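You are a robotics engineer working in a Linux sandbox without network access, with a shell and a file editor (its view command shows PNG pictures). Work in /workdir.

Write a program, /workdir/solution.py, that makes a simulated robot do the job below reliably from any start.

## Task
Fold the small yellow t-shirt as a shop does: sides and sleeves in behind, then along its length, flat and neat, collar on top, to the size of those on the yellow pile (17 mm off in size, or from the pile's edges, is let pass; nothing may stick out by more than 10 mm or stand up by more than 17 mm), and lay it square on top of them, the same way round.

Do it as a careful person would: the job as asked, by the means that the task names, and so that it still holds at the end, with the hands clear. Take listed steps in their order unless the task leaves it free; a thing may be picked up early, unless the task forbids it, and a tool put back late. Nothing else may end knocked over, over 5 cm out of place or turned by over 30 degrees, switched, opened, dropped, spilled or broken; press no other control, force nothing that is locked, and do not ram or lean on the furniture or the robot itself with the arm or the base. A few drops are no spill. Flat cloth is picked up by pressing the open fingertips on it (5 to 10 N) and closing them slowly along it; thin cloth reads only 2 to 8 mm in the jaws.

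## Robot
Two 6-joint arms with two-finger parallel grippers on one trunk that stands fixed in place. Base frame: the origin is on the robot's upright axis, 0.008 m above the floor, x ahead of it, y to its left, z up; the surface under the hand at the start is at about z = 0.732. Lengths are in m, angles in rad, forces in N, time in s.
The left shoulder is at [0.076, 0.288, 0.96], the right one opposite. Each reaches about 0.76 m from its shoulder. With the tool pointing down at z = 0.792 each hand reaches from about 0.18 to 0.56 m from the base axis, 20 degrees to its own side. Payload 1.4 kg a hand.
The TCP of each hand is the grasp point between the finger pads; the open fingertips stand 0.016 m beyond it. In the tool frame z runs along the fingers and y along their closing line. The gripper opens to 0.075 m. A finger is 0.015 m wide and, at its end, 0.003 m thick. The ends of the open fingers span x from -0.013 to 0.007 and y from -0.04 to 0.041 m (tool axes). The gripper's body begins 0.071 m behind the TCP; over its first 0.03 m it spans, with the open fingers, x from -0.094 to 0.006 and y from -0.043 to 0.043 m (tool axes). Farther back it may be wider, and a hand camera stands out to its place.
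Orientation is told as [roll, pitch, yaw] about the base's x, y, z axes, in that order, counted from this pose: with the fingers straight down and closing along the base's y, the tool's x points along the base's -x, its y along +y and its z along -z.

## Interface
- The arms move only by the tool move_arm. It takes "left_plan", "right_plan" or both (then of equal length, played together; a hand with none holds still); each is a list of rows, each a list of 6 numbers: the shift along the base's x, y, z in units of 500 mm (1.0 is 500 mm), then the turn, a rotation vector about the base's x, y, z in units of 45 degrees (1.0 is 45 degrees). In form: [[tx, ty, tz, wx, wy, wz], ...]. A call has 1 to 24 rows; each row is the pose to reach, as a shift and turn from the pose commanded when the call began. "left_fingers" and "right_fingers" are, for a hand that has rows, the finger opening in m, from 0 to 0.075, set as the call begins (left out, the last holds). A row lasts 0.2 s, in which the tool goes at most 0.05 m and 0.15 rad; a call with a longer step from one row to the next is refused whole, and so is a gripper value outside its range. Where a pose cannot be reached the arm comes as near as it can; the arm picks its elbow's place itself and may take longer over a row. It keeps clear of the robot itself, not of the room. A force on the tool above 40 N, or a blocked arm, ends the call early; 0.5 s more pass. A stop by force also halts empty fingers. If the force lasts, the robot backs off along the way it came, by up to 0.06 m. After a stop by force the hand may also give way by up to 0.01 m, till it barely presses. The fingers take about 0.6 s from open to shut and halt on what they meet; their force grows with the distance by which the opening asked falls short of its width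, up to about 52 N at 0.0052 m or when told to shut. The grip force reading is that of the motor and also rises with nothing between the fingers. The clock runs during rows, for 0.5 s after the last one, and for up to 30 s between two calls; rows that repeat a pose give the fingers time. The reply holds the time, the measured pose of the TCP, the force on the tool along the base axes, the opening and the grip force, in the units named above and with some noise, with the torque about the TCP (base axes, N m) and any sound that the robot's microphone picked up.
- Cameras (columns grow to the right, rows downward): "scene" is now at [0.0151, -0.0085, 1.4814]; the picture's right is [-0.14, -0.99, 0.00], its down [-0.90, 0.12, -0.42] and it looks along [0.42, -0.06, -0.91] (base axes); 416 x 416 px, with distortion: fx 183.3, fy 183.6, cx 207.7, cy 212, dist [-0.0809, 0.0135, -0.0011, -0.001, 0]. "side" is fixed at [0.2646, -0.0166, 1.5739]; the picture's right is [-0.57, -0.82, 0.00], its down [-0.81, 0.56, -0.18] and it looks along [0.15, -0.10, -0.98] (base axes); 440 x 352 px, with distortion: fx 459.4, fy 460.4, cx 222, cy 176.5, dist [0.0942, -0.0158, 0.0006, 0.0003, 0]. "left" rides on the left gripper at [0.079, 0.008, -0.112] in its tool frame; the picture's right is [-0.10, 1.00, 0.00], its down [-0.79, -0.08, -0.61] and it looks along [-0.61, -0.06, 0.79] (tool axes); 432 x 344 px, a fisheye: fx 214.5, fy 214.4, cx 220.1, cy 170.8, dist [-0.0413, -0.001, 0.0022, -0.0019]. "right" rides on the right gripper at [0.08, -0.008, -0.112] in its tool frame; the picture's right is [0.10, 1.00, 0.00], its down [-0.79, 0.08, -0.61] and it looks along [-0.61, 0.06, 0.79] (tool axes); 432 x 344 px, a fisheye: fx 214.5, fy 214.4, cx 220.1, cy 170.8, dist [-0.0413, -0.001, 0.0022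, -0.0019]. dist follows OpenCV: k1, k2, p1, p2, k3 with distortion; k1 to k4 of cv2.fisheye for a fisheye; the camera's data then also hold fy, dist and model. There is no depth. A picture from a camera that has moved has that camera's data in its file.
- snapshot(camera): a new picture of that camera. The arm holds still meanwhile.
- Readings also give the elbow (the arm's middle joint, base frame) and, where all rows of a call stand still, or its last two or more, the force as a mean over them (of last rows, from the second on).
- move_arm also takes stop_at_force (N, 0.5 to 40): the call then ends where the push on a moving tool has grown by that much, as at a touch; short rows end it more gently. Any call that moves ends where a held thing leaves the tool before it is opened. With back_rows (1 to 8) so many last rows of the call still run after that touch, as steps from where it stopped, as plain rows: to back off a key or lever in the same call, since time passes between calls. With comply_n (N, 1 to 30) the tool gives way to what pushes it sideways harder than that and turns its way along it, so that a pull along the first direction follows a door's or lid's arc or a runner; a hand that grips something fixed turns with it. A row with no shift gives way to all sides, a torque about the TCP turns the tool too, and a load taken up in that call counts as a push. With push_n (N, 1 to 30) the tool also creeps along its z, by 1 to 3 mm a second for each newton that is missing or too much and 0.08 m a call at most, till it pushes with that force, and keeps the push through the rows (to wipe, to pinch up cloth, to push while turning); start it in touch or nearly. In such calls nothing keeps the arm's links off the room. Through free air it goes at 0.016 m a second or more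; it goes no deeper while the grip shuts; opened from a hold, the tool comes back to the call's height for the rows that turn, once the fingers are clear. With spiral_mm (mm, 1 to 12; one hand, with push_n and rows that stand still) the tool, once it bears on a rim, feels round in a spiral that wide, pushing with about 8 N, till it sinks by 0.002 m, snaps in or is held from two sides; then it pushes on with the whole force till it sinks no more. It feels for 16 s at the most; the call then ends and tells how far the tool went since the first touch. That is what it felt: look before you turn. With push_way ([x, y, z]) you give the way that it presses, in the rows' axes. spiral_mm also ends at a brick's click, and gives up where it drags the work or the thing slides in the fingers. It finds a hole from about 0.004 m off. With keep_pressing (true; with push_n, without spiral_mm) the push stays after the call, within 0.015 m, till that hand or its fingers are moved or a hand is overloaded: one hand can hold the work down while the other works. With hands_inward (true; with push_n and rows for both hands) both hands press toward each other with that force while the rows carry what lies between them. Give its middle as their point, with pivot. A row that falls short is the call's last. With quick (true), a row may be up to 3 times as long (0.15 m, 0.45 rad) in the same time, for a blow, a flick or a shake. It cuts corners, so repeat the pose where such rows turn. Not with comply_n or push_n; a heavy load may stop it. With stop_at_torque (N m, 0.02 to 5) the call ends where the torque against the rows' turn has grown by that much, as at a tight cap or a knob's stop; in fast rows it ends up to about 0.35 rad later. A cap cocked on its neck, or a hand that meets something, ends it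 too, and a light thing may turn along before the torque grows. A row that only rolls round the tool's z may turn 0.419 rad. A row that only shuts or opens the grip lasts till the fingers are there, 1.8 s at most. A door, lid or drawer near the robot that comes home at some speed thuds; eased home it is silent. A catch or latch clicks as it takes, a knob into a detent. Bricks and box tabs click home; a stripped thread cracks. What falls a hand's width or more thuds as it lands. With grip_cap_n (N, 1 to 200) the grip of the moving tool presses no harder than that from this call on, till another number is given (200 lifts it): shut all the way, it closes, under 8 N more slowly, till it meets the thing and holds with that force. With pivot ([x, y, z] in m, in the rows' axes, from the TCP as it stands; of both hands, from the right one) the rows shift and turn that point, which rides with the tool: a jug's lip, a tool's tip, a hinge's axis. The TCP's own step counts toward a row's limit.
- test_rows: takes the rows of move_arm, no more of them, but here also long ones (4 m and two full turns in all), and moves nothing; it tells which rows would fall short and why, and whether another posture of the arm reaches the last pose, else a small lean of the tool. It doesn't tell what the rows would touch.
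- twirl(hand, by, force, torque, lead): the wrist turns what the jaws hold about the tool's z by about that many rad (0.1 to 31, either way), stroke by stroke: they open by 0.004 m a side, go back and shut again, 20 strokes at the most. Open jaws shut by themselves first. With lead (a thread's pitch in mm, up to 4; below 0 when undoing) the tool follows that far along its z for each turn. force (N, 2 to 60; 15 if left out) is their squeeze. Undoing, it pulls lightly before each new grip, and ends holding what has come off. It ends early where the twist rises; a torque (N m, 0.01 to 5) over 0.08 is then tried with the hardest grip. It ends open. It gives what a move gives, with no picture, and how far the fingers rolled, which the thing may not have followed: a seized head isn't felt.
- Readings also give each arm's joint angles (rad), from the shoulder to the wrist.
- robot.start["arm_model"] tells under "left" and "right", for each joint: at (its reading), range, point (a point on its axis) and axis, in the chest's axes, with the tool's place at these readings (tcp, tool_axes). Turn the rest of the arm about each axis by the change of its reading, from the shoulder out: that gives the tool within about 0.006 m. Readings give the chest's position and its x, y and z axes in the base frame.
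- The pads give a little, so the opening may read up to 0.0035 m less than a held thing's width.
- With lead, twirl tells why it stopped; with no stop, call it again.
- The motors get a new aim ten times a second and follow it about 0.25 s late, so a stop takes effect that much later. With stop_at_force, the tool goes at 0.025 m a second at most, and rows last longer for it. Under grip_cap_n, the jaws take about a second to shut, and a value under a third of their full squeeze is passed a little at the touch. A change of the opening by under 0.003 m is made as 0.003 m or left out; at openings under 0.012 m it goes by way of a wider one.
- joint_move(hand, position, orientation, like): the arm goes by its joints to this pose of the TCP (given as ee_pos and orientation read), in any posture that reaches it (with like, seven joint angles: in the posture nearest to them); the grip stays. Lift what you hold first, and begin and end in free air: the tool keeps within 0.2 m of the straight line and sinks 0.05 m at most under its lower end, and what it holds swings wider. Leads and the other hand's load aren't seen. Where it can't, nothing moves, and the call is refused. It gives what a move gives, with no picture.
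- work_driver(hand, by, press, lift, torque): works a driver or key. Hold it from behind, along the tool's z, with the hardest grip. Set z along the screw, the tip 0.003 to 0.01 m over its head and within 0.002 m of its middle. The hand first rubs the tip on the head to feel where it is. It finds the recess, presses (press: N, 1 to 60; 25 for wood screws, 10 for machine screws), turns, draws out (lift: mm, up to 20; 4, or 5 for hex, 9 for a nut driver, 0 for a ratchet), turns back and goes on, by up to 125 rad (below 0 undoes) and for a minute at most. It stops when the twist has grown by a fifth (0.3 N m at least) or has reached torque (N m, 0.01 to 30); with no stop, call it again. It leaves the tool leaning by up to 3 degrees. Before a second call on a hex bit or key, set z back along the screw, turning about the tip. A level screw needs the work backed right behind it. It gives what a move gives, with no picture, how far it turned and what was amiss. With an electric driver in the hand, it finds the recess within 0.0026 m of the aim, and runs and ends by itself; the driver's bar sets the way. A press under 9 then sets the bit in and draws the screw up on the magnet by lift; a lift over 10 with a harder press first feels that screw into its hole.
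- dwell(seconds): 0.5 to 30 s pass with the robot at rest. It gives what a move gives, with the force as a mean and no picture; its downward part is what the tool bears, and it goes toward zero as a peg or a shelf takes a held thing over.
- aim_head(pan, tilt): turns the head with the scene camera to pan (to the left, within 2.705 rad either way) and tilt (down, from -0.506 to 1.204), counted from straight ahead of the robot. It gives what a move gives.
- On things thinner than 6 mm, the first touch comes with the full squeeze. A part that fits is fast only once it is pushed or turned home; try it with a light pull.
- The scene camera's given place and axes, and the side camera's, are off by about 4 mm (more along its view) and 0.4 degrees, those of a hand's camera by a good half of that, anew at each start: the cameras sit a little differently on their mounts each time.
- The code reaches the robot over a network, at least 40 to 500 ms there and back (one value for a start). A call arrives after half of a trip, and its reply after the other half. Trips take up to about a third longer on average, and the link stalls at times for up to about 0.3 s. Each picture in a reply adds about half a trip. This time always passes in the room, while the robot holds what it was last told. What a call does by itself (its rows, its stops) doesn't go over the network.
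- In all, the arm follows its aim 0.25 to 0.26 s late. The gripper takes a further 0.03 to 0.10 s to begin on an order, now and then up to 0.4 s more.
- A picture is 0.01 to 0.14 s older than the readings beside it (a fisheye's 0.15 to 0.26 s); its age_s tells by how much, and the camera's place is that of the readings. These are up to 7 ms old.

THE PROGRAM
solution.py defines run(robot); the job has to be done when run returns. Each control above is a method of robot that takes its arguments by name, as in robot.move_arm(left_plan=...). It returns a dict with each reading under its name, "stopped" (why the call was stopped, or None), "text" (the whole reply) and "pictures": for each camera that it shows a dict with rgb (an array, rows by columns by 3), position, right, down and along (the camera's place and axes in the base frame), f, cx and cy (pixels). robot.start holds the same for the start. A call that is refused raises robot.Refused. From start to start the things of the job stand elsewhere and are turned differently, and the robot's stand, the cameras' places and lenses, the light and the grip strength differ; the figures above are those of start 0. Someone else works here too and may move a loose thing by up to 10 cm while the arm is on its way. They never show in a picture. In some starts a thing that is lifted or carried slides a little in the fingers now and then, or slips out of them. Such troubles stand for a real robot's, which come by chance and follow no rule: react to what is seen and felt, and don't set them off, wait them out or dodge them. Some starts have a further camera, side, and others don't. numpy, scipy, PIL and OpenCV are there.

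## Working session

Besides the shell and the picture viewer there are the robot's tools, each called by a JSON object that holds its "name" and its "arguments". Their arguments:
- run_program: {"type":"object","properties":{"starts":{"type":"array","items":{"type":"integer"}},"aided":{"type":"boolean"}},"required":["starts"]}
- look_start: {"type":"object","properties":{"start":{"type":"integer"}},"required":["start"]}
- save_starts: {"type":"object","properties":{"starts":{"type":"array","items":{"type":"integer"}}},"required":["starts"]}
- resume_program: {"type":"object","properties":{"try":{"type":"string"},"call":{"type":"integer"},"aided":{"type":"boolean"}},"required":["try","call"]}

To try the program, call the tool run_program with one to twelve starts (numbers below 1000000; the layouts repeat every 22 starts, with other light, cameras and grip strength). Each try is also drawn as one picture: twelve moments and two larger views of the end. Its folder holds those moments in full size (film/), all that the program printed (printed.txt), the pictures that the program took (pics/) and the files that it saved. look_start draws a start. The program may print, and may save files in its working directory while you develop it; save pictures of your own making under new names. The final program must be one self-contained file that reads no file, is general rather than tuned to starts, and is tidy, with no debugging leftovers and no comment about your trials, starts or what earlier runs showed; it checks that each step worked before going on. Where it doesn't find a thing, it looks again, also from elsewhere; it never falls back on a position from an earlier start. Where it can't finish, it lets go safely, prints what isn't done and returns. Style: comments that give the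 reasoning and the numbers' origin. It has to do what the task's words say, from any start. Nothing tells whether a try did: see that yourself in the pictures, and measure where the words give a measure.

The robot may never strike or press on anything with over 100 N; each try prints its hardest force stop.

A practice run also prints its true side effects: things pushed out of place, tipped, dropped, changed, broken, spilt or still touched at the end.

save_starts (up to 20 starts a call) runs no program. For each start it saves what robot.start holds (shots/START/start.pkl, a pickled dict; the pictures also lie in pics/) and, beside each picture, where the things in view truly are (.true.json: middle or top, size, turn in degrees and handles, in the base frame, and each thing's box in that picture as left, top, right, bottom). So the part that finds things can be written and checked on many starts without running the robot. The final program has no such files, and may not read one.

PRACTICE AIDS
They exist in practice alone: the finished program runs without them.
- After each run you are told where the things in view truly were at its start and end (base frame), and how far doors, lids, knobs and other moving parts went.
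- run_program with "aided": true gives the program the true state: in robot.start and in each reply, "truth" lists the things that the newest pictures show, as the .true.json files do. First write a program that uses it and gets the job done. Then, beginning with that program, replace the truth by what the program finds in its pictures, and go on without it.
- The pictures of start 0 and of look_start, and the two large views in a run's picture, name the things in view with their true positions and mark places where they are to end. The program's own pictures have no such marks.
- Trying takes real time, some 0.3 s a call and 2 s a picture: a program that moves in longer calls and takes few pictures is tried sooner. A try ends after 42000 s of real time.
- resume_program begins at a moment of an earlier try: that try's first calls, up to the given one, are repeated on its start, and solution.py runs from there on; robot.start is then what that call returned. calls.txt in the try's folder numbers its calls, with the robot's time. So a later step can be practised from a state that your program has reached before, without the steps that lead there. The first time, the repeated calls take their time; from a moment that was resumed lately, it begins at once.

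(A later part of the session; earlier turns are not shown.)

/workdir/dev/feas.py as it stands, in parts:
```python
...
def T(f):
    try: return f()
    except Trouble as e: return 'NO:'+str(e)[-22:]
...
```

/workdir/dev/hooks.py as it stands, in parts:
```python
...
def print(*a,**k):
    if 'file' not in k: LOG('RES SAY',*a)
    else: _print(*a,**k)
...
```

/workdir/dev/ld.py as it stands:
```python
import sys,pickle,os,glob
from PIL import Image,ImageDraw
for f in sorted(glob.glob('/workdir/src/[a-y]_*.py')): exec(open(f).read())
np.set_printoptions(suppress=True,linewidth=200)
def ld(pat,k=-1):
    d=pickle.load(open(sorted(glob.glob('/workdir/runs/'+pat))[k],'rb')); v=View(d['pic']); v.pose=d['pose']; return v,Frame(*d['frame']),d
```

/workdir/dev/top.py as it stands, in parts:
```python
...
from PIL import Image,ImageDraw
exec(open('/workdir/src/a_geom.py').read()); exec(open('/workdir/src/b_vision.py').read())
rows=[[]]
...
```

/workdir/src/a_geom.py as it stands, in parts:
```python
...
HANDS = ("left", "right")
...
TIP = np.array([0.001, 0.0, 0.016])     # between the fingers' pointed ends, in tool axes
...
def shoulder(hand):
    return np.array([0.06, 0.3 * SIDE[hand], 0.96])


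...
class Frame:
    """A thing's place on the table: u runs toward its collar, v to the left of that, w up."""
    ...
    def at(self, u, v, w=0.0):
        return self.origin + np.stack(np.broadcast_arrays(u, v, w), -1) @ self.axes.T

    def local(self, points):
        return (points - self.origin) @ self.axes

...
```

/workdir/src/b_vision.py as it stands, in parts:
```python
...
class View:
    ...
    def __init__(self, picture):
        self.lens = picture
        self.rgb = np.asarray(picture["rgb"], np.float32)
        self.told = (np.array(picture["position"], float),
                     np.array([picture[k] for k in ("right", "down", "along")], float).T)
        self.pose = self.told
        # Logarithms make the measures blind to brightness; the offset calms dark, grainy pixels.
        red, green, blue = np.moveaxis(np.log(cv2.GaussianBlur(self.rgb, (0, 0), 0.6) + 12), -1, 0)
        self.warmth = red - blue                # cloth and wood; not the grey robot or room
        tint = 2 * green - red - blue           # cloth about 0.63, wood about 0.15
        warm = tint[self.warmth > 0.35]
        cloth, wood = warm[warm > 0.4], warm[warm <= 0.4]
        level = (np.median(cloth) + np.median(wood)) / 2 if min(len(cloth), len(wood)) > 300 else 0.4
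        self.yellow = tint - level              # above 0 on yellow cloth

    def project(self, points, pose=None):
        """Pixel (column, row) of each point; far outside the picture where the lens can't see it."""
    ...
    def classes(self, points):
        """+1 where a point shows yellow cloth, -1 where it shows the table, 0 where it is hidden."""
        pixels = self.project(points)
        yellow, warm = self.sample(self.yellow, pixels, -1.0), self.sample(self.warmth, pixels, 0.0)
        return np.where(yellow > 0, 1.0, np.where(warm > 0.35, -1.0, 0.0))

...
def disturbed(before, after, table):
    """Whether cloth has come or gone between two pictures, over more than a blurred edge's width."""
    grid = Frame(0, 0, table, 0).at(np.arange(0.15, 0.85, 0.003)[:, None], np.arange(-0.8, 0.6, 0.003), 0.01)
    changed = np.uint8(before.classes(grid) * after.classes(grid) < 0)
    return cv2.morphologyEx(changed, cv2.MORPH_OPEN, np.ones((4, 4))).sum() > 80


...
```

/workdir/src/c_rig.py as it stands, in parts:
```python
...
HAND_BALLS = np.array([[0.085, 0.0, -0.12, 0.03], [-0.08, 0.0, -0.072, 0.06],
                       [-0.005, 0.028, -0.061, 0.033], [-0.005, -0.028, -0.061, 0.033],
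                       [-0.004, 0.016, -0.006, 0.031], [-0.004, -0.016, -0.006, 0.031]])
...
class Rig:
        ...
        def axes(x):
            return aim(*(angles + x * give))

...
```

View /tmp/a.png

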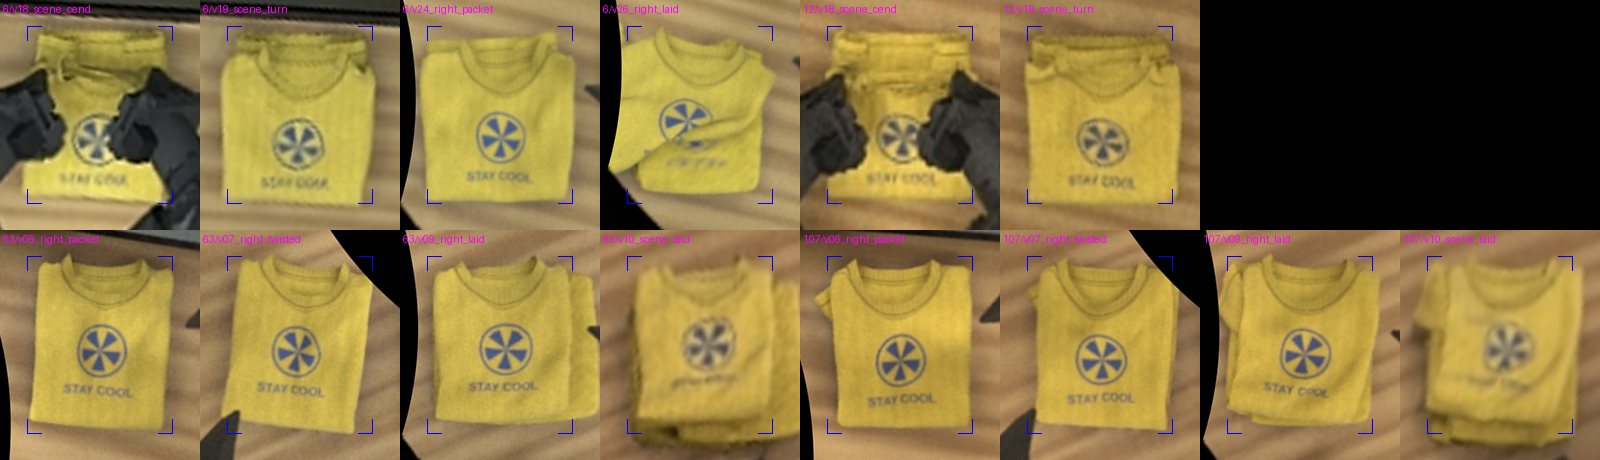

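```bash
cd /workdir && cat dev/t2.py; cat > dev/t3.py <<'EOF'
exec(open('/workdir/dev/ld.py').read())
for pat in ['029_start7/v1[12]*','029_start20/v0[45]*','029_start10/v1[45]*','029_start0/v0[78]*']:
    for k in (0,1):
        v,F,d=ld(pat,k); b=cv2.GaussianBlur(v.rgb,(0,0),0.6)[...,0]
        cloth=np.median(b[v.yellow>0.1]); 
        wood=b[(v.warmth>0.35)&(v.yellow<0)]; y=b[v.yellow>0]
        print(pat,k,'cloth',cloth.round(),'wood pct',(np.percentile(wood,[1,5,10,25,50,90])/cloth).round(2),'yellow pct',(np.percentile(y,[1,5,10,25,50])/cloth).round(2))
EOF
python3 dev/t3.py
```

```text
exec(open('/workdir/dev/ld.py').read())
ims=[]
for s,pat in ((20,'side'),(7,None),(12,'turn')):
    fs=sorted(glob.glob(f'/workdir/runs/029_start{s}/v*scene*.pkl'))[-2:]
    (a,F,_),(b,_,_)=[ld(f[14:]) for f in fs]
    grid = Frame(0,0,F.origin[2],0).at(np.arange(0.85,0.15,-0.003)[:,None],np.arange(0.6,-0.8,-0.003),0.01)
    ch=np.uint8(a.classes(grid)*b.classes(grid)<0); uv=b.project(grid).astype(np.float32); im=cv2.remap(b.lens['rgb'],uv[...,0],uv[...,1],1); im[ch>0]=(255,0,255); im[cv2.morphologyEx(ch,cv2.MORPH_OPEN,np.ones((4,4)))>0]=(0,0,255); ims.append(im)
Image.fromarray(np.hstack(ims)).save('/tmp/b.png')
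029_start7/v1[12]* 0 cloth 214.0 wood pct [0.31 0.59 0.65 0.73 0.8  0.9 ] yellow pct [0.54 0.81 0.87 0.93 0.99]
029_start7/v1[12]* 1 cloth 196.0 wood pct [0.25 0.45 0.67 0.75 0.82 0.95] yellow pct [0.42 0.69 0.8  0.91 0.99]
029_start20/v0[45]* 0 cloth 166.0 wood pct [0.3  0.57 0.7  0.78 0.84 0.93] yellow pct [0.43 0.76 0.88 0.95 0.99]
029_start20/v0[45]* 1 cloth 185.0 wood pct [0.31 0.58 0.65 0.71 0.76 0.85] yellow pct [0.58 0.86 0.9  0.97 1.  ]
029_start10/v1[45]* 0 cloth 144.0 wood pct [0.24 0.44 0.64 0.74 0.82 0.97] yellow pct [0.34 0.58 0.76 0.91 0.99]
029_start10/v1[45]* 1 cloth 161.0 wood pct [0.32 0.59 0.64 0.71 0.78 0.89] yellow pct [0.39 0.71 0.84 0.92 0.99]
029_start0/v0[78]* 0 cloth 162.0 wood pct [0.32 0.59 0.65 0.72 0.78 0.88] yellow pct [0.53 0.78 0.86 0.93 1.  ]
029_start0/v0[78]* 1 cloth 164.0 wood pct [0.33 0.6  0.65 0.72 0.78 0.87] yellow pct [0.54 0.82 0.88 0.94 1.  ]
```

```bash
cd /workdir && python3 - <<'EOF'
import re
s=open('src/b_vision.py').read()
s=s.replace('''        warm = tint[self.warmth > 0.35]
''','''        # The black arms can take on a warm cast, but have under half the table's brightness.
        self.warmth[red < np.percentile(red, 75) - 0.6] = 0.0
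        warm = tint[self.warmth > 0.35]
''')
s=s.replace('''    changed = np.uint8(before.classes(grid) * after.classes(grid) < 0)
''','''    same = before.classes(grid) * after.classes(grid)
    changed = np.uint8(same < 0) & cv2.erode(np.uint8(same != 0), np.ones((9, 9)))    # not at an arm's outline
''')
open('src/b_vision.py','w').write(s)
EOF
cat > dev/t3.py <<'EOF'
exec(open('/workdir/dev/ld.py').read())
for s in (0,1,4,6,7,9,10,11,12,13,15,20):
    fs=sorted(glob.glob(f'/workdir/runs/029_start{s}/v*.pkl')); out=[]; prev=None; lost=[]
    for f in fs:
        b,F,d=ld(f[14:]); r,g,bl=np.moveaxis(np.log(cv2.GaussianBlur(b.rgb,(0,0),0.6)+12),-1,0); w=(r-bl)>0.35; lost.append((b.warmth[w]==0).mean())
        if 'scene' not in f: continue
        z=[d['tips'][h][0][2]-0.74 for h in HANDS]
        if prev and 0.05<min(z)<0.1 and min(prev[1])>0.15:
            grid=Frame(0,0,F.origin[2],0).at(np.arange(0.15,0.85,0.003)[:,None],np.arange(-0.8,0.6,0.003),0.01)
            same=prev[0].classes(grid)*b.classes(grid); ch=np.uint8(same<0)&cv2.erode(np.uint8(same!=0),np.ones((9,9)))
            out.append(int(cv2.morphologyEx(ch,cv2.MORPH_OPEN,np.ones((4,4))).sum()))
        prev=b,z
    print(s,out,np.round(np.percentile(lost,[50,100]),2))
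EOF
python3 dev/t3.py
```

```text
0 [0, 0] [0.02 0.03]
1 [0, 0, 0, 0, 0] [0.03 0.05]
4 [0, 0, 0, 0, 0, 0] [0.02 0.07]
6 [0, 0, 0, 0, 0, 0, 0, 0, 0] [0.01 0.05]
7 [0, 0, 0, 0, 0, 0, 0, 0] [0.03 0.1 ]
9 [0, 0, 0, 0, 0, 0] [0.01 0.05]
10 [0, 0, 0, 0, 0, 0, 0, 0, 0, 0] [0.03 0.05]
11 [0, 0, 0, 0, 0] [0.01 0.09]
12 [0, 0, 0, 0, 0, 0, 0, 0, 0, 0, 0, 0] [0.03 0.06]
13 [0, 0, 0, 0, 0, 0, 0, 0, 0] [0.01 0.07]
15 [0, 60] [0.03 0.04]
20 [0, 0, 0, 0, 0, 0] [0.03 0.06]
```

```bash
cd /workdir && sed -i 's/self.warmth\[red < np.percentile(red, 75) - 0.6\] = 0.0/self.warmth[red < np.median(red[self.warmth > 0.35]) - 0.5] = 0.0/; s/np.ones((4, 4))).sum() > 80/np.ones((4, 4))).sum() > 120/' src/b_vision.py; grep ' l tip' runs/030_start13/log.txt | head -9 | cut -c1-200; echo; grep ' l tip' runs/030_start15/log.txt | head -7 | cut -c1-200;  echo; grep ' l tip' runs/030_start0/log.txt | head -7 | cut -c1-200; ls runs/030_start13/*.pkl | cut -d/ -f3 | tr '\n' ' '; W=170 python3 dev/top.py runs/030_start{13,15,0,4}/v1[01]*.pkl; python3 - <<'EOF'
exec(open('/workdir/dev/ld.py').read())
ims=[]
for s in (13,15,0):
    v,F,d=ld(f'030_start{s}/v11*'); r=0.0012
    uv=v.project(F.at(0.5-np.arange(450)[:,None]*r,0.18-np.arange(300)*r,0.008)).astype(np.float32); a=cv2.remap(d['pic']['rgb'],uv[...,0],uv[...,1],2); a[::4,[75,225]]=(0,0,255); ims.append(a)
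Image.fromarray(np.hstack(ims)).save('/tmp/a.png')
EOF
```

```text
side     t=59.6 rt=347 l tip=[321.1 232.4  72.3] lag=[2.1 0.3 2.2] [-0.2 -0.   0.1] F=[8.9, -3.2, -0.3] gap=40.0 gf=0.1 m=0.08 
side     t=61.8 rt=351 l tip=[323.2 232.1  13.1] lag=[ 3.7 -0.7  4.5] [-0.7 -1.1  0.1] F=[9.0, -3.7, 1.0] gap=40.0 gf=0.0 m=0.11 
side     t=63.5 rt=364 l tip=[328.8 232.2  10.7] lag=[ 8.8 -2.8  1.4] [-1.1 -2.4  0.2] F=[-5.6, 2.2, 6.7] gap=40.0 gf=0.1 m=0.11 
side     t=65.5 rt=382 l tip=[331.2 232.4  11.1] lag=[11.1 -3.5  1.6] [-1.3 -2.9  0.1] F=[-5.5, 2.0, 7.9] gap=2.1 gf=52.1 m=0.11 
side     t=67.1 rt=397 l tip=[314.  231.5  13. ] lag=[-4.9  2.1 -8.4] [ 0.8  1.2 -0.2] F=[-9.1, 4.2, 2.8] gap=2.0 gf=51.8 m=0.10 
strip    t=71.5 rt=443 l tip=[323.6 -31.7  17.7] lag=[-5.8  1.5 -3.5] [1.7 0.3 1. ] F=[8.5, -6.6, -1.3] gap=2.1 gf=51.7 m=0.10 
strip    t=74.7 rt=480 l tip=[304.  223.3  16.3] lag=[-6.8  2.9 -1. ] [ 0.6  1.5 -0.5] F=[-4.5, 1.7, 2.5] gap=2.0 gf=51.7 m=0.11 
strip    t=79.8 rt=531 l tip=[325.6 -32.1  19.4] lag=[-4.1  0.5 -2.2] [ 1.1 -0.2  0.5] F=[8.7, -8.7, -2.2] gap=2.0 gf=51.8 m=0.11 
strip    t=83.0 rt=564 l tip=[305.6 223.3  15.4] lag=[-5.4  2.3 -2. ] [ 0.6  1.3 -0.8] F=[4.0, -2.3, 0.4] gap=2.0 gf=52.1 m=0.11 

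side     t=51.2 rt=345 l tip=[318.7 231.8  71.4] lag=[-0.5  0.7  1.4] [-0.2 -0.   0.1] F=[1.1, 0.3, 1.9] gap=40.0 gf=0.0 m=0.11 
side     t=53.0 rt=349 l tip=[320.2 230.    9.8] lag=[ 0.3 -1.5  1.9] [-0.3 -0.6  0.2] F=[8.4, -3.6, 2.2] gap=40.0 gf=0.0 m=0.11 
side     t=54.7 rt=365 l tip=[327.  229.5   6.8] lag=[ 6.3 -3.7 -1.1] [-0.8 -2.1  0.3] F=[-9.3, 4.8, 6.6] gap=40.0 gf=0.1 m=0.11 
side     t=56.7 rt=385 l tip=[330.2 228.    6.9] lag=[ 8.9 -5.9 -0.9] [-1.2 -2.4  0.2] F=[-5.3, 1.9, 8.4] gap=2.5 gf=59.0 m=0.10 
side     t=57.8 rt=397 l tip=[309.6 232.1  10.5] lag=[ -8.6   2.9 -11.7] [ 1.   1.8 -0.3] F=[-4.7, 1.2, 0.2] gap=2.5 gf=59.6 m=0.12 
strip    t=62.9 rt=454 l tip=[327.2 -32.3  23.1] lag=[0.1 1.6 1.1] [0.2 0.2 0.7] F=[3.7, -4.3, -0.7] gap=2.2 gf=59.5 m=0.10 
strip    t=67.7 rt=507 l tip=[308.8 227.5  19.4] lag=[-0.2  1.7  1.5] [-0.1  0.6 -0.7] F=[8.6, -3.3, -0.9] gap=2.2 gf=58.7 m=0.09 

side     t=57.6 rt=370 l tip=[320.4 230.3  72.2] lag=[ 1.  -0.9  2.2] [-0.   0.1 -0.2] F=[-5.7, 1.8, 0.7] gap=39.9 gf=0.1 m=0.65 
side     t=59.5 rt=374 l tip=[319.  230.3   9.3] lag=[-0.3 -1.1  1.3] [-0.   0.1 -0.1] F=[0.8, 0.0, 2.1] gap=39.9 gf=0.1 m=0.74 
side     t=61.2 rt=387 l tip=[320.7 228.9   4.8] lag=[ 1.5 -2.4 -3.2] [-0.1 -0.2 -0.1] F=[2.6, -1.6, 6.8] gap=39.9 gf=0.1 m=0.74 
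side     t=63.7 rt=412 l tip=[326.7 225.6   4.2] lag=[ 7.3 -5.1 -3.5] [-0.7 -1.7 -0. ] F=[-0.7, -0.8, 8.3] gap=3.4 gf=51.9 m=0.74 
side     t=64.8 rt=424 l tip=[312.  234.8  14.4] lag=[-6.9  2.7 -8.1] [ 0.3  1.3 -0. ] F=[7.9, -2.6, -3.5] gap=3.4 gf=51.8 m=0.76 
strip    t=69.0 rt=474 l tip=[333.3 -34.8  22.1] lag=[-0.4  2.   0. ] [ 0.6 -0.1  0.7] F=[7.5, -5.9, -1.7] gap=3.4 gf=51.7 m=0.10 
strip    t=72.5 rt=514 l tip=[316.3 230.2  19.9] lag=[0.8 1.4 1.9] [ 0.3  0.4 -0.6] F=[-0.4, -0.9, 1.9] gap=3.4 gf=51.3 m=0.80 
v01_scene_.pkl v02_scene_side.pkl v03_scene_open.pkl v04_scene_strip.pkl v05_scene_open.pkl v06_scene_strip.pkl v07_scene_open.pkl v08_scene_strip.pkl v09_scene_strip_park.pkl v10_scene_strip_park.pkl v11_scene_side.pkl v12_scene_open.pkl v13_scene_strip.pkl v14_scene_open.pkl v15_scene_strip.pkl v16_scene_open.pkl v17_scene_strip.pkl v18_scene_strip_park.pkl 
```

View /tmp/a.png

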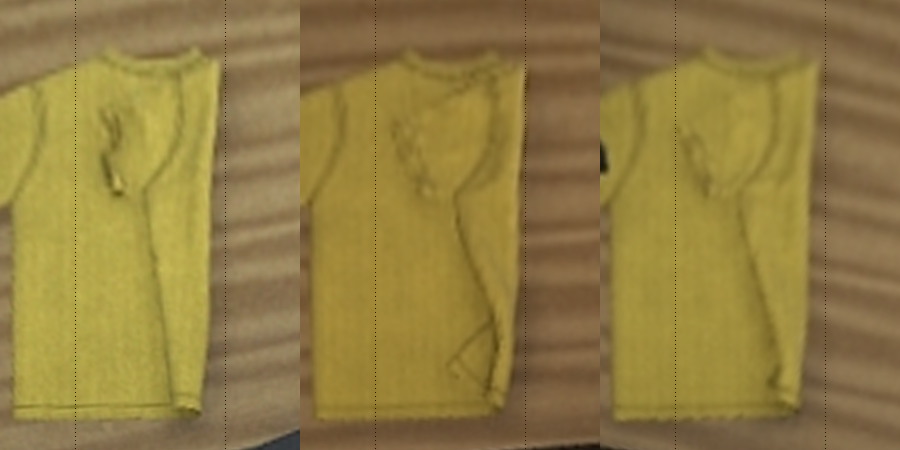

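```bash
cd /workdir && cat dev/feas.py; python3 dev/lay.py; cat > dev/t3.py <<'EOF'
exec(open('/workdir/dev/ld.py').read())
for s in (0,4,9,11,13,15,19):
    for n,h in ((4,'right'),(13,'left')):
        v,F,d=ld(f'030_start{s}/v{n:02d}*'); p,R=d['tips'][h]; cam=p+R@(HAND_BALLS[0,:3]-TIP)
        print(s,h,round(np.linalg.norm((p-shoulder(h))[:2]),3),'z',(F.axes.T@R[:,2]).round(2),'cam',(F.local(cam)*1e3).round())
EOF
python3 dev/t3.py
```

```text
exec(open('/workdir/dev/ld.py').read())
import time
class R0(Rig):
    def __init__(s): s.cal=Calibration(); s.pile=None
    def travel(s,*a,**k): pass
    def look(s,h): return h
L=pickle.load(open('/workdir/state/lay.pkl','rb'))
def T(f):
    try: return f()
    except Trouble as e: return 'NO:'+str(e)[-22:]
for s in range(22):
    F,P=[Frame(*f) for f in L[s]]; rig=R0(); rig.cal.table=F.origin[2]; rig.pile=P; t=time.time(); o=[s,T(lambda:look_from_above(rig,P))[:1]]
    for k in range(3):
        if within_reach(rig,F): break
        G=F.moved(*(0.06*unit(F.local(np.array([0.2,0,0]))[:2]))); o.append(T(lambda:plan_two_hand_shove(rig,F,G,(0.08,0.12),0.11) and 'pull')); F=G
    W=T(lambda:work_place(rig,F))
    if isinstance(W,str): print(o,W); continue
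    o+=[(W.origin-F.origin)[:2].round(2),W.origin[:2].round(2),T(lambda:F.local(plan_two_hand_shove(rig,F,W,(0.22,0.19,0.16,0.13,0.1,0.26),0.066)[1]['left'][0])[0].round(2))]
    C=W.moved(0.06+0.09,0,np.pi); goal=Frame(*P.at(0,0.245)[:2],F.origin[2],P.yaw)
    for k in range(3):
        r=T(lambda:plan_twist(rig,C,goal))
        if isinstance(r,str): o.append(r); break
        C=r[0]; o+=[list(r[1][0])[0][0],P.local(C.origin)[:2].round(2)]
        if np.allclose(C.origin,goal.origin) and abs(wrap(C.yaw-P.yaw))<.01: break
    o.append(T(lambda:look_from_above(rig,goal))[:8]); o.append(T(lambda:[rig.ease('right',P.at(0,v,z),(P.yaw,0,0.3),np.array([.1,.7,.1])) for v,z in((0.25,-0.02),(0.17,0.05),(0.03,0.07),(-0.09,0.08),(-0.09,0.015))] and 'ok'))
    print(*o,round(time.time()-t,1))
0 [ 0.26  -0.072  0.73 ] 9 pile [ 0.349 -0.512  0.773] -27 in shirt [ 0.02 -0.45]
1 [0.272 0.12  0.73 ] 8 pile [ 0.5   -0.231  0.773] -11 in shirt [ 0.18 -0.38]
2 [0.264 0.061 0.735] -4 pile [ 0.414 -0.427  0.777] -9 in shirt [ 0.18 -0.48]
3 [0.244 0.036 0.74 ] -1 pile [ 0.375 -0.425  0.783] 9 in shirt [ 0.14 -0.46]
4 [ 0.2   -0.016  0.741] -1 pile [ 0.369 -0.49   0.784] 3 in shirt [ 0.18 -0.47]
5 [ 0.217 -0.027  0.743] -3 pile [ 0.436 -0.504  0.786] 16 in shirt [ 0.24 -0.46]
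6 [0.341 0.11  0.733] 9 pile [ 0.57  -0.26   0.776] 15 in shirt [ 0.17 -0.4 ]
7 [0.228 0.128 0.742] 2 pile [ 0.431 -0.325  0.785] 35 in shirt [ 0.19 -0.46]
8 [0.244 0.051 0.742] -5 pile [ 0.346 -0.423  0.785] 4 in shirt [ 0.14 -0.46]
9 [0.177 0.061 0.734] -2 pile [ 0.388 -0.402  0.777] -8 in shirt [ 0.23 -0.45]
10 [0.328 0.076 0.737] 25 pile [ 0.432 -0.294  0.78 ] 9 in shirt [-0.06 -0.38]
11 [ 0.21  -0.025  0.732] 0 pile [ 0.302 -0.443  0.775] 5 in shirt [ 0.1  -0.42]
12 [ 0.288 -0.096  0.735] -1 pile [ 0.384 -0.537  0.777] 8 in shirt [ 0.1  -0.44]
13 [0.262 0.009 0.747] -18 pile [ 0.396 -0.555  0.79 ] -38 in shirt [ 0.3 -0.5]
14 [ 0.294 -0.067  0.737] 8 pile [ 0.543 -0.463  0.78 ] 9 in shirt [ 0.19 -0.43]
15 [ 0.279 -0.068  0.732] -11 pile [ 0.356 -0.585  0.775] -36 in shirt [ 0.17 -0.49]
16 [0.21  0.132 0.735] -12 pile [ 0.365 -0.341  0.777] -6 in shirt [ 0.25 -0.43]
17 [0.233 0.111 0.74 ] -5 pile [ 0.488 -0.368  0.783] 1 in shirt [ 0.29 -0.46]
18 [0.266 0.048 0.742] 10 pile [ 0.407 -0.403  0.785] 17 in shirt [ 0.06 -0.47]
19 [0.218 0.011 0.74 ] -4 pile [ 0.341 -0.481  0.783] -33 in shirt [ 0.16 -0.48]
20 [0.229 0.203 0.736] 4 pile [ 0.497 -0.31   0.779] 10 in shirt [ 0.23 -0.53]
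21 [0.261 0.127 0.73 ] -18 pile [ 0.343 -0.442  0.773] -8 in shirt [ 0.25 -0.52]
0 right 0.612 z [ 0.53  0.13 -0.84] cam [203. -27.  90.]
0 left 0.66 z [ 0.61 -0.23 -0.76] cam [199.  36.  71.]
4 right 0.567 z [ 0.53  0.13 -0.84] cam [208. -29.  88.]
4 left 0.601 z [ 0.53 -0.13 -0.84] cam [203.  31.  93.]
9 right 0.586 z [ 0.52  0.13 -0.84] cam [215. -31.  89.]
9 left 0.545 z [ 0.53 -0.12 -0.84] cam [210.  29.  94.]
11 right 0.567 z [ 0.53  0.13 -0.84] cam [206. -34.  86.]
11 left 0.62 z [ 0.54 -0.13 -0.83] cam [203.  28.  90.]
13 right 0.58 z [ 0.52  0.13 -0.84] cam [207. -27.  87.]
13 left 0.669 z [ 0.7  -0.23 -0.68] cam [183.  37.  51.]
15 right 0.587 z [ 0.53  0.13 -0.84] cam [204. -28.  87.]
15 left 0.726 z [ 0.73 -0.37 -0.58] cam [217.  81.  47.]
19 right 0.586 z [ 0.52  0.12 -0.84] cam [206. -28.  89.]
19 left 0.61 z [ 0.52 -0.13 -0.84] cam [203.  29.  93.]
```

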